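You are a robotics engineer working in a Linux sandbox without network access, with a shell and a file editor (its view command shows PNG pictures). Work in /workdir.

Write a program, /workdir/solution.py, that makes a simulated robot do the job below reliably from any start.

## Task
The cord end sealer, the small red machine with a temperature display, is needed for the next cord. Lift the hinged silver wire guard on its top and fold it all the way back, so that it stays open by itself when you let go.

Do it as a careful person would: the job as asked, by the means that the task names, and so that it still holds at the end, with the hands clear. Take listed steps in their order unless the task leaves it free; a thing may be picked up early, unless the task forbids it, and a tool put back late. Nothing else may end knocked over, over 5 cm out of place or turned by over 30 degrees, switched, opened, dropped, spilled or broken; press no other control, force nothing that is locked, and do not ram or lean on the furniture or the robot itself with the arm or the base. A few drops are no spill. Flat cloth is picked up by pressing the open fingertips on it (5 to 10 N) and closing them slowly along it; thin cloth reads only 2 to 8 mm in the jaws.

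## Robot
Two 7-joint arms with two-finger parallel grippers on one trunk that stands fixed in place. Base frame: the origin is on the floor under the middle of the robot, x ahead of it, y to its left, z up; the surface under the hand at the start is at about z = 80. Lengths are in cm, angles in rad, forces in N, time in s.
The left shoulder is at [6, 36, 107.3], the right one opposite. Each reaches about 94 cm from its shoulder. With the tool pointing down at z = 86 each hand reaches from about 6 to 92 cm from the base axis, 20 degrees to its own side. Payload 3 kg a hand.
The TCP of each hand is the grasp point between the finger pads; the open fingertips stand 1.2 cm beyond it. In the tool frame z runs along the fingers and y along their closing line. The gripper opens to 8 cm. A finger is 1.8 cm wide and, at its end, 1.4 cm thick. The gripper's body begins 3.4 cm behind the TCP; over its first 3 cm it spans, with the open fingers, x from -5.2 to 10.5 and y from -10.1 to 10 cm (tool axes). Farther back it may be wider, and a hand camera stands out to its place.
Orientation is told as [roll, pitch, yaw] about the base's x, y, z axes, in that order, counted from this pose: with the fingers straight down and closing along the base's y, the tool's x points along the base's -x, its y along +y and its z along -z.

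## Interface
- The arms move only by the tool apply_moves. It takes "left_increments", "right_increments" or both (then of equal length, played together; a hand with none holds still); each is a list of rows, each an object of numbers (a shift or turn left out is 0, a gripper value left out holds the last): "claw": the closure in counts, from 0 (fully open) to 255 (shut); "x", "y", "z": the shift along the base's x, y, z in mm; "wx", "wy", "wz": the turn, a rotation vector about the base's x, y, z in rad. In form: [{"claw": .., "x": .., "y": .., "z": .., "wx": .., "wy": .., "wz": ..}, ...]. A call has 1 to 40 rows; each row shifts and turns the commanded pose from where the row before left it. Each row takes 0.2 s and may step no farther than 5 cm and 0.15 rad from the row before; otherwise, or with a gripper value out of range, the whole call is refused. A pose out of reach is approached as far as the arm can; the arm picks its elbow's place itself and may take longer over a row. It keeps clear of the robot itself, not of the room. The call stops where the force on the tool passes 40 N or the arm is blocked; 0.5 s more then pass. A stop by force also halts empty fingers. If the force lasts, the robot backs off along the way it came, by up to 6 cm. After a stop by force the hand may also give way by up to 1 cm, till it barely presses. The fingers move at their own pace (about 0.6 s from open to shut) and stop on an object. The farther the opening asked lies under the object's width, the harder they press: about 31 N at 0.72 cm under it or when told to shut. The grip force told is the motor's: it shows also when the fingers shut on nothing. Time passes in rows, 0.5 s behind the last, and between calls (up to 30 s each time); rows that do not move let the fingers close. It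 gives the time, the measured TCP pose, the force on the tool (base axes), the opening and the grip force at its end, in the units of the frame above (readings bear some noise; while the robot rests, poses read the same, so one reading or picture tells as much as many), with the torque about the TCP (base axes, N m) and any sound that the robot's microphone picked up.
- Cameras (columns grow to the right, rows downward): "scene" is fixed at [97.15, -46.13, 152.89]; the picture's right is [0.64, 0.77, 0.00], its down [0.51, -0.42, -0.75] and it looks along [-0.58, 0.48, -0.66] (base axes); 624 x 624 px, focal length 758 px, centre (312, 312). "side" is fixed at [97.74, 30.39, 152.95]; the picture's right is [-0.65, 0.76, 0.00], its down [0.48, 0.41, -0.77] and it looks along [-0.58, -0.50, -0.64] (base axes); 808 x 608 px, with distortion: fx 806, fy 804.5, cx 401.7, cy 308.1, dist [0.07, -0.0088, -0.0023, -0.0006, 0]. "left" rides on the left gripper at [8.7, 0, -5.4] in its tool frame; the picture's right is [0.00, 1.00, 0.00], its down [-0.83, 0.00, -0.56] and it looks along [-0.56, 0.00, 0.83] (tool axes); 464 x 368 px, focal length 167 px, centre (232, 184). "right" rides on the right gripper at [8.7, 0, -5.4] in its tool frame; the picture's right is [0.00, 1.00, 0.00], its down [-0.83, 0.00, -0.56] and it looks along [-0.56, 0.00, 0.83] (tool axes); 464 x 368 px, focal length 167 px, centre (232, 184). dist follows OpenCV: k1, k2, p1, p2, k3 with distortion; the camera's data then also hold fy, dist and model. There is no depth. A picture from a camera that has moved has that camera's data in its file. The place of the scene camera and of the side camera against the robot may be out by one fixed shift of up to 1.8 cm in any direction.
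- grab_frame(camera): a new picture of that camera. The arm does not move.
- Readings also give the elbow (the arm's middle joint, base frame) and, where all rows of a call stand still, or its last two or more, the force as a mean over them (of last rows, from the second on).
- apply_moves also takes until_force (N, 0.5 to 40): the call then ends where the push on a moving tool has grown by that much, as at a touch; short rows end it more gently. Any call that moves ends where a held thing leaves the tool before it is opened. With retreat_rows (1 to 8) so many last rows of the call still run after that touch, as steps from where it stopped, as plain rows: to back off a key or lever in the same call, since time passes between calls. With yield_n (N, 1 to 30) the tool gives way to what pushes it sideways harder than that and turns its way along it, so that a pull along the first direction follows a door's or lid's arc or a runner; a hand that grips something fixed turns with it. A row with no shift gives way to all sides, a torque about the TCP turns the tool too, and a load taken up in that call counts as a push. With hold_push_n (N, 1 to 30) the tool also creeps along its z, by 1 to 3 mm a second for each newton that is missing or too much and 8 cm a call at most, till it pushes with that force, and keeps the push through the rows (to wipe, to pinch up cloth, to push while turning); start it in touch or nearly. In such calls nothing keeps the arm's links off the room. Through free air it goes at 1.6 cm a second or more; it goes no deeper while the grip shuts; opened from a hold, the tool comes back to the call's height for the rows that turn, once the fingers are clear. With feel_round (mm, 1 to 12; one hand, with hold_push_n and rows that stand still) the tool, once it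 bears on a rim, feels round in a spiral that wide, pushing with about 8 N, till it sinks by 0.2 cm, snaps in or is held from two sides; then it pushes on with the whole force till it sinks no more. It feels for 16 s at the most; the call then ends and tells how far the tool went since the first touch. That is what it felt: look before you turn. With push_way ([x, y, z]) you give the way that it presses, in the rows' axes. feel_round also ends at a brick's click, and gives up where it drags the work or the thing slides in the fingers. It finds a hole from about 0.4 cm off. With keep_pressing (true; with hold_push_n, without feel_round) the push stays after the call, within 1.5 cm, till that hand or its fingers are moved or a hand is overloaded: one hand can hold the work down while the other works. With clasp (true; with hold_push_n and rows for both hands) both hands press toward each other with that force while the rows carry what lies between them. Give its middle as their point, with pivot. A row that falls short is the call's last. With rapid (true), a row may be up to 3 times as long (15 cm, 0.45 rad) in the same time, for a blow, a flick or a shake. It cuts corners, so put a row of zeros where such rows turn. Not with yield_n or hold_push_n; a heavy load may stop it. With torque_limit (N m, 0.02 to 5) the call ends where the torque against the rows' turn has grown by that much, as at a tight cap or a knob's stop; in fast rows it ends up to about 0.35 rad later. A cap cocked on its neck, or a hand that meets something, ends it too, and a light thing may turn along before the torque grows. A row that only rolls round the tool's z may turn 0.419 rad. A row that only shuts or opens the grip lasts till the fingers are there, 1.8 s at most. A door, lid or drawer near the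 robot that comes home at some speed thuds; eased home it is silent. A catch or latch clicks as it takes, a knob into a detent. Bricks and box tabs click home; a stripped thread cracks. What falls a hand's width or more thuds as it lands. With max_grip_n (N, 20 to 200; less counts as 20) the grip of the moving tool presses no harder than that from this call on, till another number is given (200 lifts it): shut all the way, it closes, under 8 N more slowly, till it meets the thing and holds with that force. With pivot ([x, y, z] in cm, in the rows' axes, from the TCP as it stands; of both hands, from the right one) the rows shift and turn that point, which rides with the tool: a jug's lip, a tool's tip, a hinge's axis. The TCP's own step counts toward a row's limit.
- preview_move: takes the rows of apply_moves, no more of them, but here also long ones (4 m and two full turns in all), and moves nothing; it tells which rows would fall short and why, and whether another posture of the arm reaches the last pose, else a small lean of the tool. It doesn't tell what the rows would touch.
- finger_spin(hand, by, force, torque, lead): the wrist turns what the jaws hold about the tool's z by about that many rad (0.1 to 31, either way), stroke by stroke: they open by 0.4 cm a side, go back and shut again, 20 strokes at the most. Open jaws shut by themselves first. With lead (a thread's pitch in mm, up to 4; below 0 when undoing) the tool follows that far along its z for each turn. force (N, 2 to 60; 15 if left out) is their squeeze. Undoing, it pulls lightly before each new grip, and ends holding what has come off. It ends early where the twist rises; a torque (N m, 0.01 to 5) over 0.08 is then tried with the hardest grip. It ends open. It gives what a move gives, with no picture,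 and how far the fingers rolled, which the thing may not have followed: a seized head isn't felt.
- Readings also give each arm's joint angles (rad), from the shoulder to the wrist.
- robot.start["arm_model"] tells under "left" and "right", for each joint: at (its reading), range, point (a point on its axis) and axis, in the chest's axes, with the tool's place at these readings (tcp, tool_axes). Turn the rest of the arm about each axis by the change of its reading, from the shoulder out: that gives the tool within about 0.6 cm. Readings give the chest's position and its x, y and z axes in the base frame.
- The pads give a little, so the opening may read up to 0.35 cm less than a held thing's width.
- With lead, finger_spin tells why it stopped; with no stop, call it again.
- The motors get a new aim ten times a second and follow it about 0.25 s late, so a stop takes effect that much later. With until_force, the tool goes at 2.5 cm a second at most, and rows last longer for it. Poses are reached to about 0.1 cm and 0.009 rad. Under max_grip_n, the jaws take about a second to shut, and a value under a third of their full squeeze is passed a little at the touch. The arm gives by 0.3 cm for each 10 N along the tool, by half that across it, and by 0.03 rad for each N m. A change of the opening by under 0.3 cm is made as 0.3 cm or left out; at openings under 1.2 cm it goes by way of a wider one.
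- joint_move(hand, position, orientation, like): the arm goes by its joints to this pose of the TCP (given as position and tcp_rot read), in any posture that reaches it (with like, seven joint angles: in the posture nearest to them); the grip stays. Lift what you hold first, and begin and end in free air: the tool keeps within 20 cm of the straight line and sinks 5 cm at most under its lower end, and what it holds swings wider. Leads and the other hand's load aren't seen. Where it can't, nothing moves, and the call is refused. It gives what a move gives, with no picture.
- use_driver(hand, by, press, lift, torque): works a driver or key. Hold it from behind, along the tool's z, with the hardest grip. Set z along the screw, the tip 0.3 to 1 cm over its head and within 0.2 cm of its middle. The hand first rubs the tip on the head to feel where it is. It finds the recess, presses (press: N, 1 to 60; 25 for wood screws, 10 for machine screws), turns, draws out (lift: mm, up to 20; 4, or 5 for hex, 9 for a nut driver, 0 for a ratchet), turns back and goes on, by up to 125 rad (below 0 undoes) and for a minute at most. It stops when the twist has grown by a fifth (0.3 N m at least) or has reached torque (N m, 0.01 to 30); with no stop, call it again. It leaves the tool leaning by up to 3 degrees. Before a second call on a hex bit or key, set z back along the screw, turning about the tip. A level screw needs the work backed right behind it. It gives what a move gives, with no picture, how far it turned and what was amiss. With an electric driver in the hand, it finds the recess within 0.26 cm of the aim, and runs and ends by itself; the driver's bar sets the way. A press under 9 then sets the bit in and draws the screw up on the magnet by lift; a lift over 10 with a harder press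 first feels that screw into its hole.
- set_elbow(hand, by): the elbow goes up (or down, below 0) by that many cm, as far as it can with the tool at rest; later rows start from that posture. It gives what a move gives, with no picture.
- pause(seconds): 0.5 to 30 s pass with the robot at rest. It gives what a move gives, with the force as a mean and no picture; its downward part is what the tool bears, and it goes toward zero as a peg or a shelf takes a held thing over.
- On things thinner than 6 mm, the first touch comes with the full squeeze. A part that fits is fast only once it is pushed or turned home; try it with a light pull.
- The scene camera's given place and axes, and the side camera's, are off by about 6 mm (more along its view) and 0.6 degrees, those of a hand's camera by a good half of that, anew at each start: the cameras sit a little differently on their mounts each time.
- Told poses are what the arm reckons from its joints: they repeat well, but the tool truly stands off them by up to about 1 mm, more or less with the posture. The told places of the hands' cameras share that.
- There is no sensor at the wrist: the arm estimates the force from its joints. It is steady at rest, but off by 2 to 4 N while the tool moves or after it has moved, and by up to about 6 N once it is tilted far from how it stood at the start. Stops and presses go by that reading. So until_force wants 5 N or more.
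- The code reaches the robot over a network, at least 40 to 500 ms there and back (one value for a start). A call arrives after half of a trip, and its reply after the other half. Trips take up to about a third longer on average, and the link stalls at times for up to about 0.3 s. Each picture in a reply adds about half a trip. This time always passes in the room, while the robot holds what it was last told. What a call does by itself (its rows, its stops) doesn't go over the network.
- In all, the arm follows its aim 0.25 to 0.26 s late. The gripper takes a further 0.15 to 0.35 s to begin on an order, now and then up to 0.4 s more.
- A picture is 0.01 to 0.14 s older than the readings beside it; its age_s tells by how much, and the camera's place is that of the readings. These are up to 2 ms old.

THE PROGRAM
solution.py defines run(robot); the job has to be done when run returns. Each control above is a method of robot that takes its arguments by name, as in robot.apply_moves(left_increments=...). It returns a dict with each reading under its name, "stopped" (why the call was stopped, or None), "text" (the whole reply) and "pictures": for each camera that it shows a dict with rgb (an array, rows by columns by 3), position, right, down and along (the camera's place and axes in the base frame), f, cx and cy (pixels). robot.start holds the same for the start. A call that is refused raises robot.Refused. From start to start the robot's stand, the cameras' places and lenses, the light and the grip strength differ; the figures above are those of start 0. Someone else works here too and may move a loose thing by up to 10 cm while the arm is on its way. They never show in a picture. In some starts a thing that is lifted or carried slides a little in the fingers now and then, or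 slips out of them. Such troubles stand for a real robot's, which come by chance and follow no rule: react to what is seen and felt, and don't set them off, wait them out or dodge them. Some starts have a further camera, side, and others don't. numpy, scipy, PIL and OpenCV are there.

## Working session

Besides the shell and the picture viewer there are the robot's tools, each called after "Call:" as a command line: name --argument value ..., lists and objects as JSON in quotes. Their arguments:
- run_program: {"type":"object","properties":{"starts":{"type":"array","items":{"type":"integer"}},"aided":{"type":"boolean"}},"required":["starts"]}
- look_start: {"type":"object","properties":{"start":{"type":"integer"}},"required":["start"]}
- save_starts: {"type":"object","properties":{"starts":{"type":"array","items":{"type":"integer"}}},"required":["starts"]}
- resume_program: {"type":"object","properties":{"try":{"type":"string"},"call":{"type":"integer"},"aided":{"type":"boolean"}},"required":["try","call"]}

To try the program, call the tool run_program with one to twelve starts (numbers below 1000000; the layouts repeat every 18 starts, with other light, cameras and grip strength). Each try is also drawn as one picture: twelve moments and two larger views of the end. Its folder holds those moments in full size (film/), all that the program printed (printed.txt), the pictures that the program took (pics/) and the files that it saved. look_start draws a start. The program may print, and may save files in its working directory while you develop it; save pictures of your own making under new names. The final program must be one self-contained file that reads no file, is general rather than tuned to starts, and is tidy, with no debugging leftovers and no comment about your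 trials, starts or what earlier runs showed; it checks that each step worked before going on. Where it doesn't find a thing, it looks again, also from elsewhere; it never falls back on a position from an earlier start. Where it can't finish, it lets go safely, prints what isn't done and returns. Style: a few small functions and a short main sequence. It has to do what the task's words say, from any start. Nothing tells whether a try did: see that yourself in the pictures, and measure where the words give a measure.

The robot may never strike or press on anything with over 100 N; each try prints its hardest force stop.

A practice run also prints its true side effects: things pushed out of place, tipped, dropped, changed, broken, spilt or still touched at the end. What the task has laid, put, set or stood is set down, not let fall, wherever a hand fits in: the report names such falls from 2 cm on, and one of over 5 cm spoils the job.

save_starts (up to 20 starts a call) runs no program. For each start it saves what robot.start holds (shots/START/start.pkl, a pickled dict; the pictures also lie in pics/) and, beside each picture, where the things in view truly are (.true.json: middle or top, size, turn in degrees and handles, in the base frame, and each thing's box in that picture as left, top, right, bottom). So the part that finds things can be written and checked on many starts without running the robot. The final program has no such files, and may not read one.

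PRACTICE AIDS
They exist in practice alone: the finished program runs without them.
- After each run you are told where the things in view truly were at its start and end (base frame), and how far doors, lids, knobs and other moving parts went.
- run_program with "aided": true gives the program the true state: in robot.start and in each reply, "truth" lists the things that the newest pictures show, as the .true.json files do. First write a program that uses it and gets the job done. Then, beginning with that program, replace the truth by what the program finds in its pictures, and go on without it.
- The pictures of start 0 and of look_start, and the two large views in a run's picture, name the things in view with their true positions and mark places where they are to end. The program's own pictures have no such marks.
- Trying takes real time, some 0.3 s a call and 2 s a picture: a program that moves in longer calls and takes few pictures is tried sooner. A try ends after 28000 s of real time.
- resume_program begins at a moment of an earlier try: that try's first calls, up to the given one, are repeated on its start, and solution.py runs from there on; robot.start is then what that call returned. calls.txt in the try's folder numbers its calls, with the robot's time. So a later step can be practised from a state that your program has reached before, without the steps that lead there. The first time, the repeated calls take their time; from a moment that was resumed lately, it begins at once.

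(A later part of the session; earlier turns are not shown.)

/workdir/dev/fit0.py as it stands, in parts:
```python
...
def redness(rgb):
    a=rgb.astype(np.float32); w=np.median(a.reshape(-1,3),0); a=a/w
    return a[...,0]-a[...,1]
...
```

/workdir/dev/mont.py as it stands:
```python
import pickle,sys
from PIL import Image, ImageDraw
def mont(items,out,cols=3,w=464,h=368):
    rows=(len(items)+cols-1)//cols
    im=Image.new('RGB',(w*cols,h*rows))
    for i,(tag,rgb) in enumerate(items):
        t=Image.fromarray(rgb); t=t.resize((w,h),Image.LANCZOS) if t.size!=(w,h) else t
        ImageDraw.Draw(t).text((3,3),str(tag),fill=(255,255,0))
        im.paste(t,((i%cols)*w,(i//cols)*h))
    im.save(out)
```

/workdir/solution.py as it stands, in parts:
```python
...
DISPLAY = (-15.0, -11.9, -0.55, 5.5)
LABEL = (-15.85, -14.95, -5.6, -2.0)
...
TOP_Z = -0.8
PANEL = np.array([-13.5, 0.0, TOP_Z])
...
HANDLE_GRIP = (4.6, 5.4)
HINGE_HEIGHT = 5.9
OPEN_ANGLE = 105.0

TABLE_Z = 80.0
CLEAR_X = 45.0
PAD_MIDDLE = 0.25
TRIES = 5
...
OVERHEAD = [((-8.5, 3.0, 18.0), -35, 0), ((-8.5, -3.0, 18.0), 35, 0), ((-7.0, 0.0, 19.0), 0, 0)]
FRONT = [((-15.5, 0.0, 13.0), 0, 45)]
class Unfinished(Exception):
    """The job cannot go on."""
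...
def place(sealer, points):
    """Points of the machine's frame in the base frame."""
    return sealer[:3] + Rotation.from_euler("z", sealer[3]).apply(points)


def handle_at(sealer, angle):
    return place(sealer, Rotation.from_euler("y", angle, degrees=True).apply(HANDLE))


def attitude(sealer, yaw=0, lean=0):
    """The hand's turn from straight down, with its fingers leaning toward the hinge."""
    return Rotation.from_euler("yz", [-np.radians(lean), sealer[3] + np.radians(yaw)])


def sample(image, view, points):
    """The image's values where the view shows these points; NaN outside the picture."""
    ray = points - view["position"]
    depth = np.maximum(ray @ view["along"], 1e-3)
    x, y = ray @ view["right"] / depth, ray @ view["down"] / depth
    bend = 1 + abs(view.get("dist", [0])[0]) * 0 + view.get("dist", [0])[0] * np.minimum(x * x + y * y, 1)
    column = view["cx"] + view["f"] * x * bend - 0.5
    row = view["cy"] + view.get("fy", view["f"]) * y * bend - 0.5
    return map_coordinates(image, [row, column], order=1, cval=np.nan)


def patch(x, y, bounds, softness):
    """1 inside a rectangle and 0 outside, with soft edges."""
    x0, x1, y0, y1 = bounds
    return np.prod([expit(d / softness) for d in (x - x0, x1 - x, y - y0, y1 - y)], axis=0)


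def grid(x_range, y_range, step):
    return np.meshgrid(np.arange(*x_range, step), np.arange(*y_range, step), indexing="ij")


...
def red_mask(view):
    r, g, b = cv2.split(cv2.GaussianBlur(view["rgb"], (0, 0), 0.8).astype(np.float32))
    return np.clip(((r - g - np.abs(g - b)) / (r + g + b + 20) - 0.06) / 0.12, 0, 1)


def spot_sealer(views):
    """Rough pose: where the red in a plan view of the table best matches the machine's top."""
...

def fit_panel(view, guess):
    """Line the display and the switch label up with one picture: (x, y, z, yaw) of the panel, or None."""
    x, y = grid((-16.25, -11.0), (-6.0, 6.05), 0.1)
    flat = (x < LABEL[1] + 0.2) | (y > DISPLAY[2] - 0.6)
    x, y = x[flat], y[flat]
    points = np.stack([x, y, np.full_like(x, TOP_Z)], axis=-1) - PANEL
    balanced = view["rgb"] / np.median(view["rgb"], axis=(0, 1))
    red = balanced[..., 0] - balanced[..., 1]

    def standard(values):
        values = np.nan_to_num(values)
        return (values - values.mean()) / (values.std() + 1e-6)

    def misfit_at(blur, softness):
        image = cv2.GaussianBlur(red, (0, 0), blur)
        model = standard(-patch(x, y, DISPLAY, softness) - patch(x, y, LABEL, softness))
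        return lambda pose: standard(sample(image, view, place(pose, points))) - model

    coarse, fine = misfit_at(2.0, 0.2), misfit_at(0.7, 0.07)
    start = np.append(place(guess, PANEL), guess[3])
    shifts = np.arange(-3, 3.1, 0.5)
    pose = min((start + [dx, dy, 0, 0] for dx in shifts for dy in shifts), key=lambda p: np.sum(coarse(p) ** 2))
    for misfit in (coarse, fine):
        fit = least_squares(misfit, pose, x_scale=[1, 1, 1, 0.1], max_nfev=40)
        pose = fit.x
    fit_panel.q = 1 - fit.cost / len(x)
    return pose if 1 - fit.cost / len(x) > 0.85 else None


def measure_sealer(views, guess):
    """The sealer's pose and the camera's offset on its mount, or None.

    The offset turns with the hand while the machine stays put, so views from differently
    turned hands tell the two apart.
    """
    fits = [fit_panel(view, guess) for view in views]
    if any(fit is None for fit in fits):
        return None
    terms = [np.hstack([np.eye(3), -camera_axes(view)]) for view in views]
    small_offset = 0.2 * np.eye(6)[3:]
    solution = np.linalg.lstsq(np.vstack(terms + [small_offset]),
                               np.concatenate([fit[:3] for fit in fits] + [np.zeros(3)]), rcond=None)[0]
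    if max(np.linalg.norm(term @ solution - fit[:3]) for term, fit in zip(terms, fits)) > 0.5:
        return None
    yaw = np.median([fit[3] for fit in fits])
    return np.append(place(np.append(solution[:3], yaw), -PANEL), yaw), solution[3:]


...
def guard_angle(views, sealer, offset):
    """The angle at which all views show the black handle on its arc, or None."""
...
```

```bash
cd /workdir; cat > dev/ev1.py <<'E'
import sys,pickle,glob,numpy as np,cv2
sys.path.insert(0,'.');sys.path.insert(0,'dev')
import solution as S
from mont import mont
np.set_printoptions(precision=2,suppress=True,linewidth=200)
for f in sorted(glob.glob('runs/005*/shots.pkl')):
    d=pickle.load(open(f,'rb')); v={t:c for t,c,*_ in d['shots']}
    g=S.spot_sealer(list(d['start']['pictures'].values()))
    o=[]
    for k in('high','yawp','yawm','pre'):
        r=S.fit_panel(v[k],g); o.append('%s %.2f'%(None if r is None else r[:3]-d['P']-S.PANEL,S.fit_panel.q))
    print(f[9:17],' '.join(o))
it=[]
for s in (17,6,15):
    d=pickle.load(open(f'shots/{s}/start.pkl','rb'))
    for c in ('scene','left','right'):
        v=d['pictures'][c]; m=S.red_mask(v)[...,None]
        it.append((f'{s}{c}',(v['rgb']*(1-m)+m*np.array([0,255,0])).astype(np.uint8)))
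        print(s,c,np.median(v['rgb'],axis=(0,1)))
mont(it,'/tmp/a.png',w=400,h=320)
E
python3 dev/ev1.py
```

```text
start17/ [ 0.52  0.02 -0.66] 0.98 [ 0.41  0.31 -0.61] 0.98 [ 0.4  -0.28 -0.62] 0.98 [ 0.74  0.04 -0.33] 0.96
start4/s [-0.03  0.2   0.02] 0.98 [-0.11  0.06  0.01] 0.98 [0.14 0.29 0.07] 0.98 [-0.09  0.24 -0.04] 0.94
start5/s [ 0.01 -0.2  -0.04] 0.98 [ 0.09 -0.24 -0.03] 0.98 [-0.02 -0.01  0.07] 0.98 [ 0.08 -0.1  -0.  ] 0.95
start6/s [ 0.5  -0.34 -0.04] 0.98 [ 0.57 -0.03 -0.03] 0.98 [ 0.21 -0.5   0.  ] 0.98 None 0.79
start7/s [-0.37  0.1   0.6 ] 0.98 [-0.4  -0.25  0.64] 0.98 [-0.26  0.37  0.63] 0.98 [-0.85  0.06  0.29] 0.95
start8/s [-0.01  0.13  0.24] 0.98 [-0.07 -0.01  0.3 ] 0.98 [0.11 0.15 0.28] 0.98 [-0.08  0.13  0.14] 0.95
17 scene [119. 112. 108.]
17 left [119. 110. 105.]
17 right [120. 113. 109.]
6 scene [112. 116. 119.]
6 left [101. 104. 103.]
6 right [119. 121. 120.]
15 scene [137. 138. 140.]
15 left [162. 154. 153.]
15 right [145. 137. 136.]
```

View /tmp/a.png

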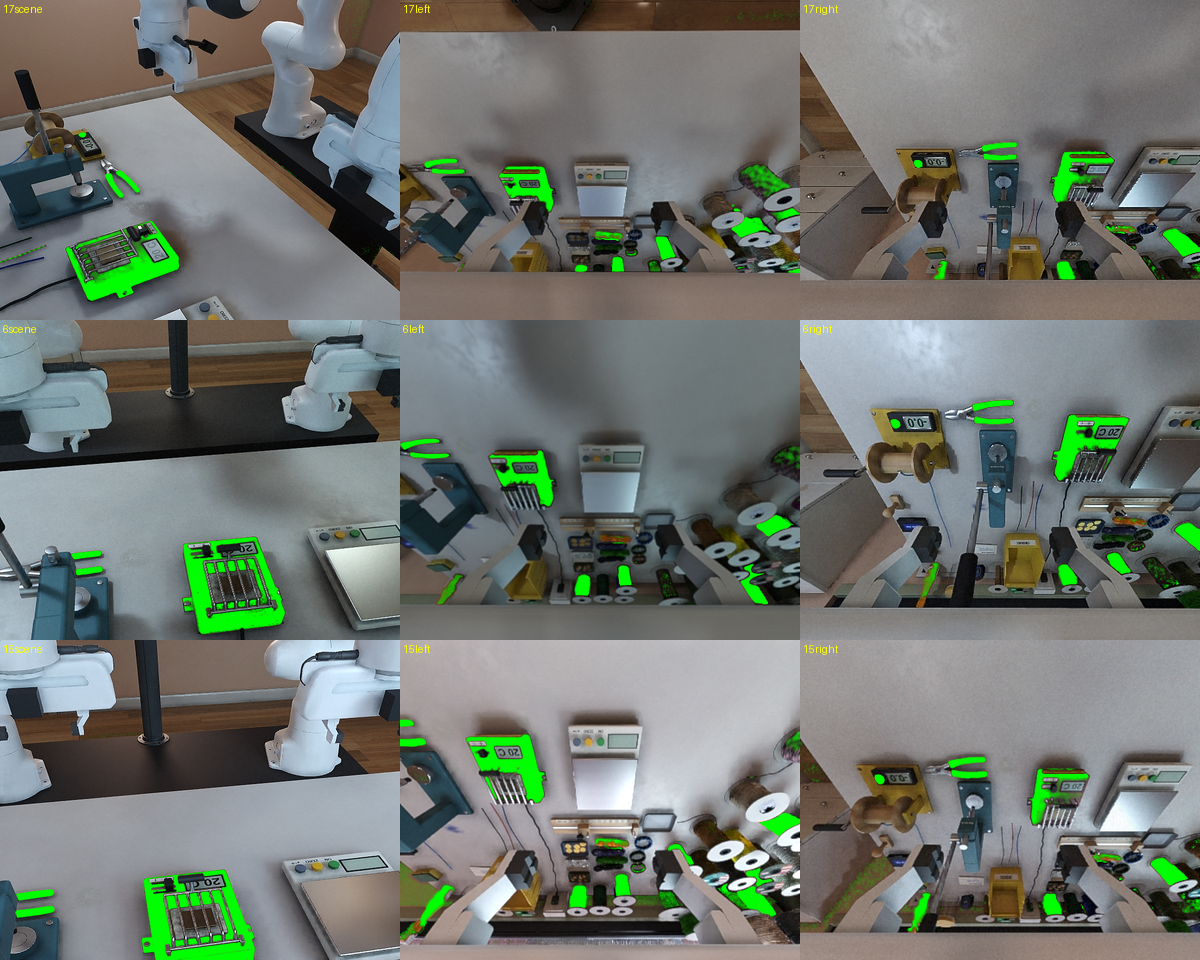

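```bash
cd /workdir; python3 - <<'E'
s=open('solution.py').read()
a=s.index("def fit_panel"); b=s.index("def measure_sealer")
s=s[:a]+'''def panel_misfit(view, step, blur):
    """A function telling how a pose of the panel disagrees with the picture's redness."""
    x, y = grid((-16.25, -11.0), (-6.0, 6.05), step)
    flat = (x < LABEL[1] + 0.2) | (y > DISPLAY[2] - 0.6)
    x, y = x[flat], y[flat]
    points = np.stack([x, y, np.full_like(x, TOP_Z)], axis=-1) - PANEL
    red = cv2.GaussianBlur(view["rgb"][..., 0] - view["rgb"][..., 1].astype(float), (0, 0), blur)

    def unit(values):
        values = np.nan_to_num(values)
        values = values - values.mean()
        return values / (np.linalg.norm(values) + 1e-6)

    model = unit(-patch(x, y, DISPLAY, 0.1 * blur) - patch(x, y, LABEL, 0.1 * blur))
    return lambda pose: unit(sample(red, view, place(pose, points))) - model


def fit_panel(view, guess):
    """Line the display and the switch label up with one picture: their (x, y, z, yaw), or None."""
    coarse, fine = panel_misfit(view, 0.2, 2.0), panel_misfit(view, 0.1, 0.7)
    start = np.append(place(guess, PANEL), guess[3])
    shifts = np.arange(-3, 3.1, 0.4)
    poses = [start + [dx, dy, 0, turn] for dx in shifts for dy in shifts for turn in (-0.1, 0, 0.1)]
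    poses.sort(key=lambda pose: np.sum(coarse(pose) ** 2))
    fits = [least_squares(coarse, pose, x_scale=[1, 1, 1, 0.1], max_nfev=20) for pose in poses[:6]]
    fit = least_squares(fine, min(fits, key=lambda fit: fit.cost).x, x_scale=[1, 1, 1, 0.1], max_nfev=20)
    fit_panel.q = 1 - fit.cost
    return fit.x if fit.cost < 0.13 else None


'''+s[b:]
open('solution.py','w').write(s)
E
cat > dev/ev2.py <<'E'
import sys,pickle,glob,numpy as np,cv2,time
sys.path.insert(0,'.');sys.path.insert(0,'dev')
import solution as S
np.set_printoptions(precision=2,suppress=True,linewidth=200)
rng=np.random.default_rng(0)
for f in sorted(glob.glob('runs/005*/shots.pkl')):
    d=pickle.load(open(f,'rb')); v={t:c for t,c,*_ in d['shots']}
    o=[];t0=time.time()
    for k in('high','yawp','yawm','pre'):
        ref=S.fit_panel(v[k],np.r_[d['P'],0]); q=S.fit_panel.q; bad=[]
        for i in range(12):
            g=np.r_[d['P'],0]+rng.uniform(-1,1,4)*[1.5,1.5,1,0.12]
            r=S.fit_panel(v[k],g)
            if r is None or np.abs(r-ref).max()>0.05: bad.append(round(S.fit_panel.q,2))
        o.append('%s %.2f %s'%(ref[:3]-d['P']-S.PANEL,q,[float(b) for b in bad]))
    print(f[9:17],' '.join(o),round((time.time()-t0)/52,2))
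E
python3 dev/ev2.py
```

```text
start17/ [ 0.52  0.02 -0.58] 0.98 [] [ 0.41  0.31 -0.57] 0.98 [] [ 0.4  -0.28 -0.51] 0.98 [] [ 0.7   0.03 -0.29] 0.95 [] 0.18
start4/s [-0.03  0.19  0.13] 0.97 [] [-0.11  0.05  0.09] 0.98 [] [0.14 0.28 0.16] 0.98 [] [-0.14  0.23  0.02] 0.94 [] 0.19
start5/s [ 0.01 -0.21  0.07] 0.97 [] [ 0.1  -0.24  0.02] 0.98 [] [-0.02 -0.01  0.15] 0.98 [] [ 0.03 -0.11  0.06] 0.95 [] 0.18
start6/s [ 0.5  -0.34 -0.06] 0.98 [] [ 0.57 -0.03 -0.05] 0.98 [] [ 0.21 -0.5  -0.01] 0.98 [] [ 0.34 -0.35  0.16] 0.92 [] 0.16
start7/s [-0.37  0.09  0.71] 0.97 [] [-0.4  -0.26  0.69] 0.98 [] [-0.26  0.37  0.7 ] 0.98 [] [-0.87  0.05  0.32] 0.95 [] 0.17
start8/s [-0.01  0.13  0.36] 0.97 [] [-0.07 -0.01  0.39] 0.97 [] [0.11 0.14 0.39] 0.98 [] [-0.14  0.11  0.21] 0.95 [] 0.18
```

```bash
cd /workdir; python3 - <<'E'
s=open('solution.py').read()
s=s.replace('''1 + abs(view.get("dist", [0])[0]) * 0 + view.get("dist", [0])[0] * np.minimum''','''1 + view.get("dist", [0])[0] * np.minimum''')
s+='''

# ---------------------------------------------------------------- moving

def line_rows(start, end):
    """Rows for a straight move between two (position, turn) poses."""
    shift, spin = end[0] - start[0], (end[1] * start[1].inv()).as_rotvec()
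    count = int(max(np.linalg.norm(shift) / 3.0, np.linalg.norm(spin) / 0.1)) + 1
    step = np.concatenate([shift * 10, spin]) / count
    return [dict(zip(("x", "y", "z", "wx", "wy", "wz"), step.tolist())) for _ in range(count)]


def arc_rows(sealer, first, last, step=5):
    """Rows that carry the handle round the hinge without turning the hand."""
    angles = np.linspace(first, last, int(abs(last - first) / step) + 2)
    shifts = np.diff([handle_at(sealer, angle) for angle in angles], axis=0)
    return [dict(zip("xyz", (shift * 10).tolist())) for shift in shifts]


class Arm:
    def __init__(self, robot, hand):
        self.robot, self.hand, self.state = robot, hand, robot.start
        self.side = 1 if hand == "left" else -1

    def pose(self):
        return (np.array(self.state[f"{self.hand}_position"]),
                Rotation.from_euler("xyz", self.state[f"{self.hand}_tcp_rot"]))

    def play(self, rows, **options):
        """Run the rows; true if nothing stopped them."""
        self.state = self.robot.apply_moves(**{f"{self.hand}_increments": rows}, **options)
        print("DBG", self.state["clock"], self.pose()[0], self.state[f"{self.hand}_wrist_force"], self.state[f"{self.hand}_opening"], self.state["stopped"])
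        return not self.state["stopped"]

    def go(self, position, turn):
        """Move through free air and come to rest."""
        if not self.play(line_rows(self.pose(), (np.array(position), turn)) + [{"x": 0}]):
            raise Unfinished(f"the {self.hand} arm was stopped on its way: {self.state['stopped']}")

    def can_reach(self, rows):
        return "every row is in reach" in self.robot.preview_move(**{f"{self.hand}_increments": rows})["text"]

    def holds_handle(self):
        return HANDLE_GRIP[0] < self.state[f"{self.hand}_opening"] < HANDLE_GRIP[1]

    def let_go(self):
        """Open the fingers and back off along them."""
        self.play([{"claw": 0}])
        position, turn = self.pose()
        self.go(position + turn.apply([0, 0, 7.0]), turn)

    def stand_by(self, y):
        """Draw back toward the robot, then cross to y there, away from the things on the table."""
        position = self.pose()[0]
        for target in ([CLEAR_X, position[1]], [CLEAR_X, y]):
            self.go(target + [max(position[2], TABLE_Z + 30)], Rotation.identity())


def picture(robot, camera):
    return robot.grab_frame(camera=camera)["pictures"][camera]


def look_from(arm, sealer, viewpoints):
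    views = []
    for point, yaw, lean in viewpoints:
        arm.go(place(sealer, point), attitude(sealer, yaw, lean))
        views.append(picture(arm.robot, arm.hand))
    return views


# ---------------------------------------------------------------- the job

def find_sealer(robot, arms):
    """Spot the machine in the first pictures, or in new ones from other places."""
    cameras = robot.start["pictures"]
    sealer = spot_sealer(cameras.values())
    for y in (35, 15):
        if sealer is None:
            for arm in arms:
                arm.stand_by(arm.side * y)
            sealer = spot_sealer([picture(robot, camera) for camera in cameras])
    if sealer is None:
        raise Unfinished("the sealer was not found")
    return sealer


def grip_pose(arm, sealer, angle):
    """The pose at the handle with the least lean that reaches the whole arc."""
    for lean in (30, 35, 40, 45):
        turn = attitude(sealer, lean=lean)
        grip = handle_at(sealer, angle) + turn.apply([0, 0, PAD_MIDDLE]), turn
        if arm.can_reach(line_rows(arm.pose(), grip) + arc_rows(sealer, angle, OPEN_ANGLE + 7, step=10)):
            print("DBG lean", lean)
            return grip
    raise Unfinished("the guard's arc is out of reach")


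def fold_back(arm, sealer, angle):
    """Take the handle by its ends, carry it round to the stop and let go."""
    position, turn = grip_pose(arm, sealer, angle)
    arm.go(position + turn.apply([0, 0, 5.0]), turn)
    if arm.play(line_rows(arm.pose(), (position, turn)), until_force=10):
        arm.play([{"claw": 255}], max_grip_n=20)
        if arm.holds_handle() and arm.play(arc_rows(sealer, angle, NEARLY_OPEN), until_force=15):
            arm.play(arc_rows(sealer, NEARLY_OPEN, OPEN_ANGLE + 7, step=2), until_force=7)
    arm.let_go()


def open_guard(arm, sealer):
    """Look and fold, until the guard is seen standing open by itself."""
    views = look_from(arm, sealer, OVERHEAD)
    for _ in range(TRIES):
        measured = measure_sealer(views + look_from(arm, sealer, FRONT), sealer)
        angle = None
        if measured:
            sealer, offset = measured
            angle = guard_angle(views, sealer, offset)
            print("DBG measured", sealer.round(3).tolist(), offset.round(2), angle, guard_angle.s.max().round(2))
        if angle is not None and angle < NEARLY_OPEN:
            fold_back(arm, sealer, angle)
        views = look_from(arm, sealer, OVERHEAD)
        angle = guard_angle(views, sealer, offset) if measured else None
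        print("DBG angle", angle, guard_angle.s.max().round(2))
        if angle is not None and angle >= NEARLY_OPEN:
            return
    raise Unfinished("the guard was not seen standing fully open")


def run(robot):
    arms = [Arm(robot, "left"), Arm(robot, "right")]
    try:
        sealer = find_sealer(robot, arms)
        arm, idle = arms if sealer[1] > 0 else arms[::-1]
        idle.stand_by(idle.side * 35)
        arm.stand_by(sealer[1])
        open_guard(arm, sealer)
        arm.stand_by(arm.pose()[0][1])
        print("The guard is folded all the way back and stays open.")
    except (Unfinished, robot.Refused) as reason:
        print(f"Not done: the guard is not confirmed open; {reason}")
'''
s=s.replace("OPEN_ANGLE = 105.0\n","OPEN_ANGLE = 105.0\nNEARLY_OPEN = 100.0\n")
open('solution.py','w').write(s)
E
```

```text
(no output)
```

Call:
run_program --starts '[9,11,18,20]'

```text
start 9: the program ran to its end; ended at 50 s after 28 calls; force stops 0; side effects: none; picture: runs/006_start9/film.png
truly, at the start (base frame, cm): sealer's wire guard middle [64.8, -2.5, 88.2], turned to -0.0 degrees (shut 0.0, open 105.0); press lever middle [68.0, -30.5, 107.0], turned to -0.0 degrees (shut 0.0, open 72.0); scale's ON key middle [56.3, 21.5, 83.8], slid to -0.0 (shut 0.0, open 0.4); scale's ZERO key middle [56.3, 18.7, 83.8], slid to -0.0 (shut 0.0, open 0.4); scale pan middle [67.9, 22.5, 84.1], slid to -0.0 (shut -0.2, open 0.8); press ram middle [64.5, -27.0, 93.0], slid to 0.0 (shut -0.1, open 2.4); scale's gram and metre key middle [56.3, 15.9, 83.8], slid to -0.0 (shut 0.0, open 0.4); cord scale middle [64.5, 22.5, 81.5], turned -90.0 degrees; sealer's switch middle [58.2, -5.4, 85.8], slid to 0.0 (shut 0.0, open 1.6); jig's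 thumb screw middle [85.5, 14.6, 85.8], turned to 0.0 degrees (shut 0.0, open 90.0); jig's sliding post middle [85.6, 15.5, 82.9], slid to 0.0 (shut 0.0, open 8.0); pliers middle [54.2, -31.6, 80.8], turned -87.0 degrees; bracelet jig middle [85.5, 19.5, 83.1], turned -90.0 degrees; grey weighing dish middle [84.0, 42.0, 80.9], turned -90.0 degrees; winder's crank middle [65.0, -50.2, 88.6], turned to -0.0 degrees (shut 0.0, open 360.0)
truly, at the end (base frame, cm): sealer's wire guard middle [75.5, -2.5, 91.8], turned to 105.0 degrees (shut 0.0, open 105.0); sealer's switch middle [58.2, -5.4, 85.8], slid to 0.0 (shut 0.0, open 1.6); scale's ON key middle [56.3, 21.5, 83.8], slid to -0.0 (shut 0.0, open 0.4); scale's gram and metre key middle [56.3, 15.9, 83.8], slid to -0.0 (shut 0.0, open 0.4); scale's ZERO key middle [56.3, 18.7, 83.8], slid to -0.0 (shut 0.0, open 0.4); press ram middle [64.5, -27.0, 93.0], slid to 0.0 (shut -0.1, open 2.4); press lever middle [68.0, -30.5, 107.0], turned to -0.0 degrees (shut 0.0, open 72.0); cord scale middle [64.5, 22.5, 81.5], turned -90.0 degrees; scale pan middle [67.9, 22.5, 84.1], slid to -0.0 (shut -0.2, open 0.8); pliers middle [54.2, -31.6, 80.8], turned -87.0 degrees
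truly, parts that move: sealer's wire guard turns from 0 (shut) to 105 (open) degrees: -0 at the start, -0 to 105 on the way, 105 at the end; press lever turns from 0 (shut) to 72 (open) degrees: -0 at the start, -0 to -0 on the way, -0 at the end; scale's ON key slides from 0 (shut) to 4 (open) mm: -0 at the start, -0 to -0 on the way, -0 at the end; scale's ZERO key slides from 0 (shut) to 4 (open) mm: -0 at the start, -0 to -0 on the way, -0 at the end; scale pan slides from -2 (shut) to 8 (open) mm: -0 at the start, -0 to -0 on the way, -0 at the end; press ram slides from -1 (shut) to 24 (open) mm: 0 at the start, 0 to 0 on the way, 0 at the end; scale's gram and metre key slides from 0 (shut) to 4 (open) mm: -0 at the start, -0 to -0 on the way, -0 at the end; sealer's switch slides from 0 (shut) to 16 (open) mm: 0 at the start, 0 to 0 on the way, 0 at the end
DBG 2.0 [ 45.    25.33 111.85] [0.2, 0.3, -1.1] 8.0 None
DBG 3.5 [ 44.96  35.04 111.82] [-1.8, 0.6, -1.6] 8.0 None
DBG 4.9 [ 45.01 -20.37 119.73] [0.2, -0.9, -2.1] 8.0 None
DBG 6.9 [ 44.95  -2.4  119.86] [0.2, -0.5, -0.1] 8.0 None
DBG 9.5 [ 63.57   0.44 103.79] [0.6, 0.2, 1.3] 8.0 None
DBG 12.9 [ 63.4   -5.55 104.06] [1.9, 1.4, -1.1] 8.0 None
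DBG 15.2 [ 64.98  -2.47 104.84] [-0.3, -1.0, -1.6] 8.0 None
DBG 17.7 [56.57 -2.46 98.95] [0.9, -0.9, 0.5] 8.0 None
DBG measured [71.513, -2.451, 85.771, -0.003] [ 0.02  0.2  -0.44] 0.0 0.29
DBG lean 30
DBG 20.1 [58.48 -2.48 94.51] [-1.6, 0.9, 2.0] 8.0 None
DBG 22.7 [60.98 -2.36 90.16] [-2.3, -1.5, -0.3] 8.0 None
DBG 25.4 [60.98 -2.41 90.16] [0.6, -2.1, -0.4] 4.95 None
DBG 33.8 [77.26 -2.4  95.6 ] [0.4, -2.3, 1.5] 4.95 None
DBG 35.4 [78.14 -2.39 94.97] [-0.6, 0.7, 2.2] 4.95 stopped in row 5 (right hand): the force on the tool changed by as much as was asked; the commanded pose now lies on the row's line, as far along as the tool got
DBG 36.5 [78.12 -2.4  94.92] [-0.1, 0.8, 1.7] 7.96 None
DBG 37.9 [ 74.58  -2.38 100.93] [-0.2, -1.9, 1.5] 7.96 None
DBG 40.3 [ 63.06   0.66 103.87] [-0.2, -1.1, 1.0] 7.96 None
DBG 43.8 [ 63.09  -5.48 103.71] [2.4, 1.7, -0.3] 7.96 None
DBG 46.0 [ 64.5   -2.4  104.75] [1.1, -1.0, 0.0] 7.96 None
DBG angle 105.0 0.3
DBG 48.5 [ 44.94  -2.41 109.98] [0.8, -1.5, -2.9] 7.96 None
DBG 49.5 [ 44.97  -2.41 109.98] [0.9, -1.6, -3.0] 7.96 None
The guard is folded all the way back and stays open.

start 11: the program ran to its end; ended at 51 s after 29 calls; force stops 0; side effects: none; picture: runs/006_start11/film.png
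truly, at the start (base frame, cm): sealer's wire guard middle [74.8, 2.5, 88.2], turned to -0.0 degrees (shut 0.0, open 105.0); press lever middle [78.0, -25.5, 107.0], turned to -0.0 degrees (shut 0.0, open 72.0); press ram middle [74.5, -22.0, 93.0], slid to 0.0 (shut -0.1, open 2.4); scale's ON key middle [66.3, 26.5, 83.8], slid to -0.0 (shut 0.0, open 0.4); scale's ZERO key middle [66.3, 23.7, 83.8], slid to -0.0 (shut 0.0, open 0.4); scale's gram and metre key middle [66.3, 20.9, 83.8], slid to -0.0 (shut 0.0, open 0.4); scale pan middle [77.9, 27.5, 84.1], slid to -0.0 (shut -0.2, open 0.8); cord scale middle [74.5, 27.5, 81.5], turned -90.0 degrees; pliers middle [64.2, -26.6, 80.8], turned -87.0 degrees; sealer's switch middle [68.2, -0.4, 85.8], slid to 0.0 (shut 0.0, open 1.6)
truly, at the end (base frame, cm): sealer's wire guard middle [85.5, 2.5, 91.8], turned to 105.0 degrees (shut 0.0, open 105.0); sealer's switch middle [68.2, -0.4, 85.8], slid to 0.0 (shut 0.0, open 1.6); press lever middle [78.0, -25.5, 107.0], turned to -0.0 degrees (shut 0.0, open 72.0); scale's gram and metre key middle [66.3, 20.9, 83.8], slid to -0.0 (shut 0.0, open 0.4); scale's ZERO key middle [66.3, 23.7, 83.8], slid to -0.0 (shut 0.0, open 0.4); scale's ON key middle [66.3, 26.5, 83.8], slid to -0.0 (shut 0.0, open 0.4); press ram middle [74.5, -22.0, 93.0], slid to 0.0 (shut -0.1, open 2.4); counter's reset key middle [66.7, -46.5, 84.2], slid to -0.0 (shut 0.0, open 0.4); pliers middle [64.2, -26.6, 80.8], turned -87.0 degrees; winder's crank middle [75.0, -45.2, 88.6], turned to -0.0 degrees (shut 0.0, open 360.0)
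truly, parts that move: sealer's wire guard turns from 0 (shut) to 105 (open) degrees: -0 at the start, -0 to 105 on the way, 105 at the end; press lever turns from 0 (shut) to 72 (open) degrees: -0 at the start, -0 to -0 on the way, -0 at the end; press ram slides from -1 (shut) to 24 (open) mm: 0 at the start, 0 to 0 on the way, 0 at the end; scale's ON key slides from 0 (shut) to 4 (open) mm: -0 at the start, -0 to -0 on the way, -0 at the end; scale's ZERO key slides from 0 (shut) to 4 (open) mm: -0 at the start, -0 to -0 on the way, -0 at the end; scale's gram and metre key slides from 0 (shut) to 4 (open) mm: -0 at the start, -0 to -0 on the way, -0 at the end; scale pan slides from -2 (shut) to 8 (open) mm: -0 at the start, -0 to -0 on the way, -0 at the end; sealer's switch slides from 0 (shut) to 16 (open) mm: 0 at the start, 0 to 0 on the way, 0 at the end
DBG 1.5 [ 45.   -20.63 120.6 ] [-0.3, -0.4, -0.1] 8.0 None
DBG 3.4 [ 44.98 -35.05 120.54] [-0.3, 0.4, 0.2] 8.0 None
DBG 5.2 [ 44.98  26.47 117.45] [-0.1, 0.3, -0.5] 8.0 None
DBG 7.6 [ 44.96   3.02 117.46] [-0.4, 0.4, -0.7] 8.0 None
DBG 10.6 [ 72.48   6.04 103.86] [-0.1, 0.4, -1.1] 8.0 None
DBG 14.1 [7.2550e+01 4.0000e-02 1.0391e+02] [0.1, 1.5, -0.3] 8.0 None
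DBG 16.4 [ 73.94   2.95 104.9 ] [0.1, -0.6, -0.8] 8.0 None
DBG 18.9 [65.53  3.06 98.93] [0.8, 1.1, -0.6] 8.0 None
DBG measured [81.458, 2.479, 85.789, -0.004] [-0.24  0.4   0.54] 0.0 0.28
DBG lean 35
DBG 21.2 [68.11  2.61 94.26] [2.0, -0.4, 0.2] 8.0 None
DBG 23.8 [70.9   2.49 90.25] [1.5, 0.9, 0.0] 8.0 None
DBG 26.0 [70.9   2.51 90.22] [1.2, 2.1, -0.4] 4.93 None
DBG 34.3 [87.28  2.5  95.57] [2.7, 1.0, 2.8] 4.93 None
DBG 35.9 [88.06  2.48 95.03] [1.7, 1.5, -0.1] 4.93 stopped in row 5 (left hand): the force on the tool changed by as much as was asked; the commanded pose now lies on the row's line, as far along as the tool got
DBG 37.1 [88.04  2.46 94.98] [1.1, 0.6, -1.1] 8.0 None
DBG 38.5 [ 84.01   2.41 100.69] [2.3, 0.1, 0.2] 8.0 None
DBG 41.1 [ 72.94   5.65 103.82] [-0.1, -0.1, -1.5] 8.0 None
DBG 44.6 [ 72.9   -0.51 103.77] [-0.2, 1.3, -1.9] 8.0 None
DBG 46.9 [ 74.51   2.57 104.81] [0.6, 0.3, 0.2] 8.0 None
DBG angle 105.0 0.31
DBG 49.9 [ 45.03   2.55 109.99] [-0.8, 0.6, -0.5] 8.0 None
DBG 50.8 [ 45.04   2.55 109.99] [-0.7, 0.5, -0.6] 8.0 None
The guard is folded all the way back and stays open.

start 18: the program ran to its end; ended at 51 s after 28 calls; force stops 0; side effects: none; picture: runs/006_start18/film.png
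truly, at the start (base frame, cm): sealer's wire guard middle [69.8, -7.5, 88.2], turned to -0.0 degrees (shut 0.0, open 105.0); press lever middle [73.0, -35.5, 107.0], turned to -0.0 degrees (shut 0.0, open 72.0); press ram middle [69.5, -32.0, 93.0], slid to 0.0 (shut -0.1, open 2.4); scale's ON key middle [61.3, 16.5, 83.8], slid to -0.0 (shut 0.0, open 0.4); scale's ZERO key middle [61.3, 13.7, 83.8], slid to -0.0 (shut 0.0, open 0.4); pliers middle [59.2, -36.6, 80.8], turned -87.0 degrees; scale's gram and metre key middle [61.3, 10.9, 83.8], slid to -0.0 (shut 0.0, open 0.4); sealer's switch middle [63.2, -10.4, 85.8], slid to 0.0 (shut 0.0, open 1.6); scale pan middle [72.9, 17.5, 84.1], slid to -0.0 (shut -0.2, open 0.8); cord scale middle [69.5, 17.5, 81.5], turned -90.0 degrees; winder's crank middle [70.0, -55.2, 88.6], turned to -0.0 degrees (shut 0.0, open 360.0); counter's reset key middle [61.7, -56.5, 84.2], slid to -0.0 (shut 0.0, open 0.4); jig's thumb screw middle [90.5, 9.6, 85.8], turned to 0.0 degrees (shut 0.0, open 90.0)
truly, at the end (base frame, cm): sealer's wire guard middle [80.5, -7.5, 91.8], turned to 105.0 degrees (shut 0.0, open 105.0); sealer's switch middle [63.2, -10.4, 85.8], slid to 0.0 (shut 0.0, open 1.6); scale's gram and metre key middle [61.3, 10.9, 83.8], slid to -0.0 (shut 0.0, open 0.4); scale's ZERO key middle [61.3, 13.7, 83.8], slid to -0.0 (shut 0.0, open 0.4); press ram middle [69.5, -32.0, 93.0], slid to 0.0 (shut -0.1, open 2.4); scale's ON key middle [61.3, 16.5, 83.8], slid to -0.0 (shut 0.0, open 0.4); press lever middle [73.0, -35.5, 107.0], turned to -0.0 degrees (shut 0.0, open 72.0); pliers middle [59.2, -36.6, 80.8], turned -87.0 degrees; cord scale middle [69.5, 17.5, 81.5], turned -90.0 degrees
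truly, parts that move: sealer's wire guard turns from 0 (shut) to 105 (open) degrees: -0 at the start, -0 to 105 on the way, 105 at the end; press lever turns from 0 (shut) to 72 (open) degrees: -0 at the start, -0 to -0 on the way, -0 at the end; press ram slides from -1 (shut) to 24 (open) mm: 0 at the start, 0 to 0 on the way, 0 at the end; scale's ON key slides from 0 (shut) to 4 (open) mm: -0 at the start, -0 to -0 on the way, -0 at the end; scale's ZERO key slides from 0 (shut) to 4 (open) mm: -0 at the start, -0 to -0 on the way, -0 at the end; scale's gram and metre key slides from 0 (shut) to 4 (open) mm: -0 at the start, -0 to -0 on the way, -0 at the end; sealer's switch slides from 0 (shut) to 16 (open) mm: 0 at the start, 0 to 0 on the way, 0 at the end; scale pan slides from -2 (shut) to 8 (open) mm: -0 at the start, -0 to -0 on the way, -0 at the end
DBG 1.9 [ 44.97  22.21 114.93] [0.3, 0.3, -0.1] 8.01 None
DBG 3.8 [ 45.02  35.05 114.98] [0.8, -1.1, 1.1] 8.01 None
DBG 5.8 [ 45.03 -30.21 113.16] [2.5, -1.1, 1.6] 8.01 None
DBG 8.2 [ 45.02  -7.41 113.27] [0.4, 0.9, 0.9] 8.01 None
DBG 10.8 [ 68.01  -4.65 103.87] [1.3, 0.3, 2.2] 8.01 None
DBG 14.3 [ 68.   -10.47 103.89] [0.7, -0.8, 0.8] 8.01 None
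DBG 16.6 [ 69.48  -7.52 104.86] [-0.3, -0.9, 0.1] 8.01 None
DBG 19.1 [60.95 -7.53 99.02] [1.0, 0.4, 1.8] 8.01 None
DBG measured [76.681, -7.526, 85.732, -0.007] [ 0.01 -0.24 -0.27] 0.0 0.25
DBG lean 30
DBG 21.7 [63.68 -7.36 94.47] [0.1, -0.6, 0.7] 8.01 None
DBG 24.3 [66.12 -7.49 90.11] [0.9, -2.5, 3.2] 8.01 None
DBG 26.3 [66.12 -7.49 90.09] [0.8, -2.2, 3.1] 4.94 None
DBG 34.6 [82.42 -7.51 95.37] [0.0, 3.8, 1.9] 4.94 None
DBG 36.2 [83.25 -7.49 94.78] [-2.3, -0.3, 2.1] 4.94 stopped in row 5 (right hand): the force on the tool changed by as much as was asked; the commanded pose now lies on the row's line, as far along as the tool got
DBG 37.4 [83.34 -7.72 94.88] [1.5, -2.2, 2.0] 8.01 None
DBG 38.8 [ 79.78  -7.66 100.86] [0.5, -0.2, 0.5] 8.01 None
DBG 41.2 [ 68.22  -4.46 103.84] [1.5, -0.1, 2.2] 8.01 None
DBG 44.7 [ 68.25 -10.44 103.7 ] [-0.5, 0.2, -0.2] 8.01 None
DBG 47.0 [ 69.61  -7.53 104.72] [-0.2, -1.5, 2.2] 8.01 None
DBG angle 105.0 0.32
DBG 49.8 [ 45.11  -7.51 110.07] [0.9, 0.0, 2.5] 8.01 None
DBG 50.8 [ 44.99  -7.51 109.95] [0.2, 0.3, 2.5] 8.01 None
The guard is folded all the way back and stays open.

start 20: the program ran to its end; ended at 62 s after 28 calls; force stops 0; side effects: none; picture: runs/006_start20/film.png
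truly, at the start (base frame, cm): sealer's wire guard middle [69.8, -2.5, 88.2], turned to -0.0 degrees (shut 0.0, open 105.0); press lever middle [73.0, -30.5, 107.0], turned to -0.0 degrees (shut 0.0, open 72.0); press ram middle [69.5, -27.0, 93.0], slid to 0.0 (shut -0.1, open 2.4); sealer's switch middle [63.2, -5.4, 85.8], slid to 0.0 (shut 0.0, open 1.6); pliers middle [59.2, -31.6, 80.8], turned -87.0 degrees; winder's crank middle [70.0, -50.2, 88.6], turned to -0.0 degrees (shut 0.0, open 360.0); scale's ON key middle [61.3, 21.5, 83.8], slid to -0.0 (shut 0.0, open 0.4); scale's ZERO key middle [61.3, 18.7, 83.8], slid to -0.0 (shut 0.0, open 0.4); scale pan middle [72.9, 22.5, 84.1], slid to -0.0 (shut -0.2, open 0.8); scale's gram and metre key middle [61.3, 15.9, 83.8], slid to -0.0 (shut 0.0, open 0.4); cord scale middle [69.5, 22.5, 81.5], turned -90.0 degrees; counter's reset key middle [61.7, -51.5, 84.2], slid to -0.0 (shut 0.0, open 0.4)
truly, at the end (base frame, cm): sealer's wire guard middle [80.5, -2.5, 91.8], turned to 105.0 degrees (shut 0.0, open 105.0); sealer's switch middle [63.2, -5.4, 85.8], slid to 0.0 (shut 0.0, open 1.6); scale's gram and metre key middle [61.3, 15.9, 83.8], slid to -0.0 (shut 0.0, open 0.4); scale's ZERO key middle [61.3, 18.7, 83.8], slid to -0.0 (shut 0.0, open 0.4); press ram middle [69.5, -27.0, 93.0], slid to 0.0 (shut -0.1, open 2.4); scale's ON key middle [61.3, 21.5, 83.8], slid to -0.0 (shut 0.0, open 0.4); press lever middle [73.0, -30.5, 107.0], turned to -0.0 degrees (shut 0.0, open 72.0); pliers middle [59.2, -31.6, 80.8], turned -87.0 degrees; cord scale middle [69.5, 22.5, 81.5], turned -90.0 degrees
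truly, parts that move: sealer's wire guard turns from 0 (shut) to 105 (open) degrees: -0 at the start, -0 to 105 on the way, 105 at the end; press lever turns from 0 (shut) to 72 (open) degrees: -0 at the start, -0 to -0 on the way, -0 at the end; press ram slides from -1 (shut) to 24 (open) mm: 0 at the start, 0 to 0 on the way, 0 at the end; sealer's switch slides from 0 (shut) to 16 (open) mm: 0 at the start, 0 to 0 on the way, 0 at the end; winder's crank turns from 0 (shut) to 360 (open) degrees: -0 at the start, -0 to -0 on the way, -0 at the end; scale's ON key slides from 0 (shut) to 4 (open) mm: -0 at the start, -0 to -0 on the way, -0 at the end; scale's ZERO key slides from 0 (shut) to 4 (open) mm: -0 at the start, -0 to -0 on the way, -0 at the end; scale pan slides from -2 (shut) to 8 (open) mm: -0 at the start, -0 to -0 on the way, -0 at the end
DBG 2.4 [ 44.96  29.19 120.07] [-0.5, -1.0, 0.0] 8.0 None
DBG 3.9 [ 45.05  35.07 120.09] [-0.4, 1.0, -1.8] 8.0 None
DBG 6.3 [ 44.91 -22.98 111.9 ] [0.8, 1.0, 2.2] 8.0 None
DBG 8.8 [ 45.09  -1.92 111.87] [0.1, -0.8, 2.4] 8.0 None
DBG 11.7 [ 68.42   0.89 103.89] [-0.6, 2.0, 0.0] 8.0 None
DBG 16.1 [ 68.58  -4.89 103.92] [0.4, 3.1, 1.6] 8.0 None
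DBG 19.4 [ 70.    -2.05 104.85] [0.0, -0.4, 0.8] 8.0 None
DBG 22.9 [61.49 -1.99 98.95] [1.4, 0.8, 0.6] 8.0 None
DBG measured [76.638, -2.559, 85.787, -0.005] [ 0.14 -0.38  0.16] 0.0 0.27
DBG lean 30
DBG 26.5 [63.57 -2.48 94.53] [0.9, 1.7, 0.2] 8.0 None
DBG 29.4 [66.18 -2.47 90.27] [1.1, 0.7, 1.9] 8.0 None
DBG 32.0 [66.18 -2.5  90.26] [1.1, 0.8, 2.0] 4.95 None
DBG 40.7 [82.5  -2.51 95.72] [1.7, 0.7, 4.7] 4.94 None
DBG 42.8 [83.39 -2.51 95.11] [1.0, 0.6, 3.0] 4.94 stopped in row 5 (right hand): the force on the tool changed by as much as was asked; the commanded pose now lies on the row's line, as far along as the tool got
DBG 44.5 [83.28 -2.48 95.01] [1.0, -0.2, 1.5] 8.0 None
DBG 46.4 [ 79.77  -2.46 101.01] [1.7, 0.6, 0.4] 8.0 None
DBG 49.3 [ 68.18   0.52 103.85] [0.5, 1.3, -0.1] 8.0 None
DBG 53.7 [ 68.21  -5.52 103.87] [-1.3, 2.4, 1.1] 8.0 None
DBG 57.0 [ 69.55  -2.47 104.7 ] [-0.4, 0.6, 0.4] 8.0 None
DBG angle 105.0 0.28
DBG 60.7 [ 44.98  -2.5  110.07] [0.3, 1.4, 0.2] 8.0 None
DBG 62.0 [ 45.05  -2.39 109.94] [-0.5, 1.1, 0.9] 8.0 None
The guard is folded all the way back and stays open.
```

View /workdir/runs/006_start11/film.png

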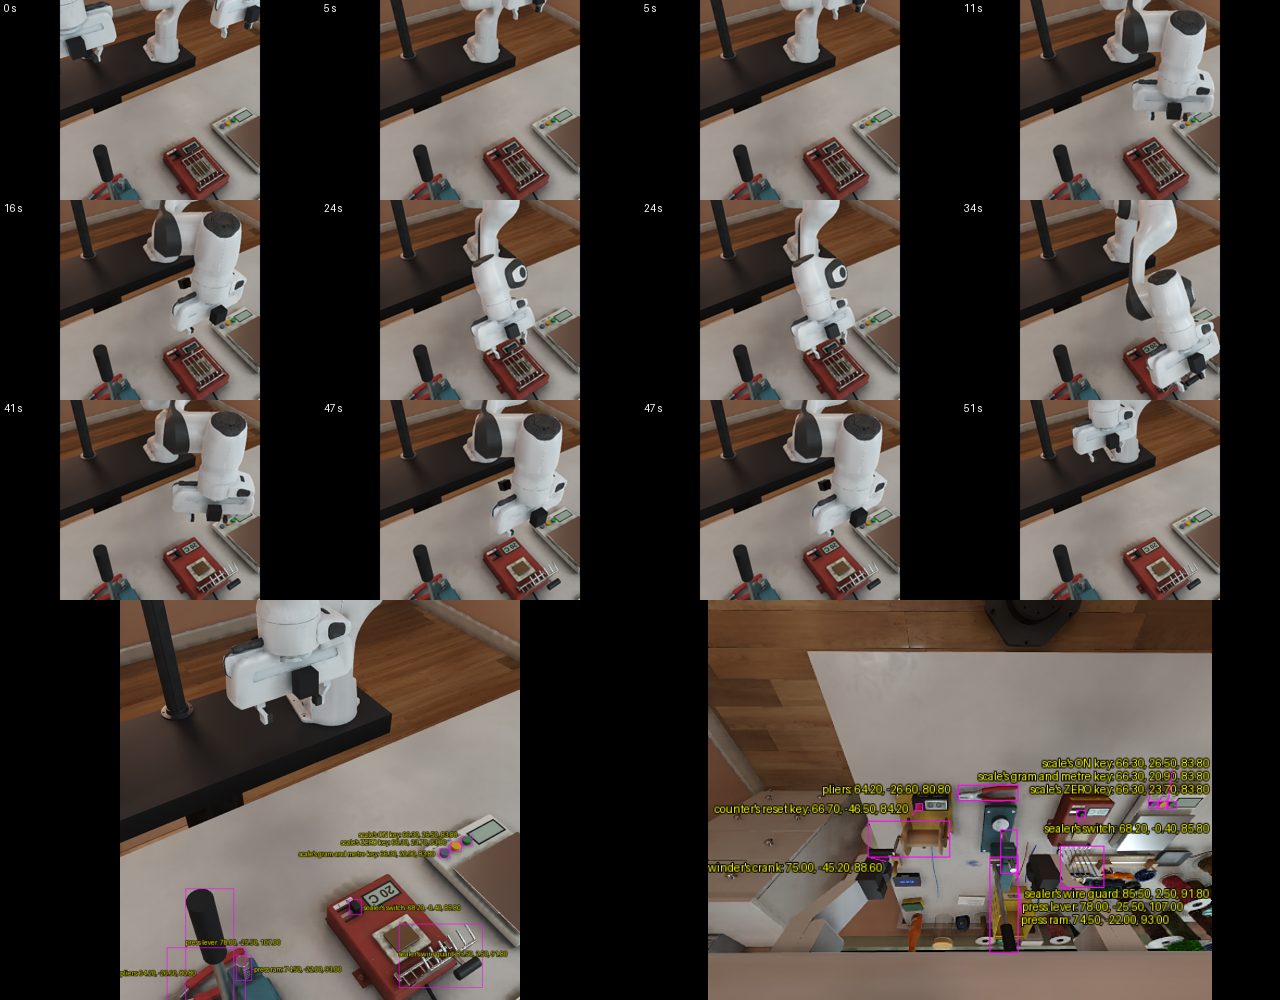

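```bash
cd /workdir; cp solution.py dev/v1.py; ls runs/006_start11/pics; python3 -c "
import sys,glob,numpy as np;sys.path.insert(0,'dev')
from mont import *
fs=[f for f in sorted(glob.glob('runs/006_start11/pics/*.png')) if '000_' not in f]
mont([(f[-14:],np.array(Image.open(f).convert('RGB'))) for f in fs[1:]],'/tmp/a.png')
"
```

```text
000_left.json
000_left.png
000_right.json
000_right.png
000_scene.json
000_scene.png
000_side.json
000_side.png
008_left.json
008_left.png
010_left.json
010_left.png
013_left.json
013_left.png
015_left.json
015_left.png
029_left.json
029_left.png
031_left.json
031_left.png
034_left.json
034_left.png
```

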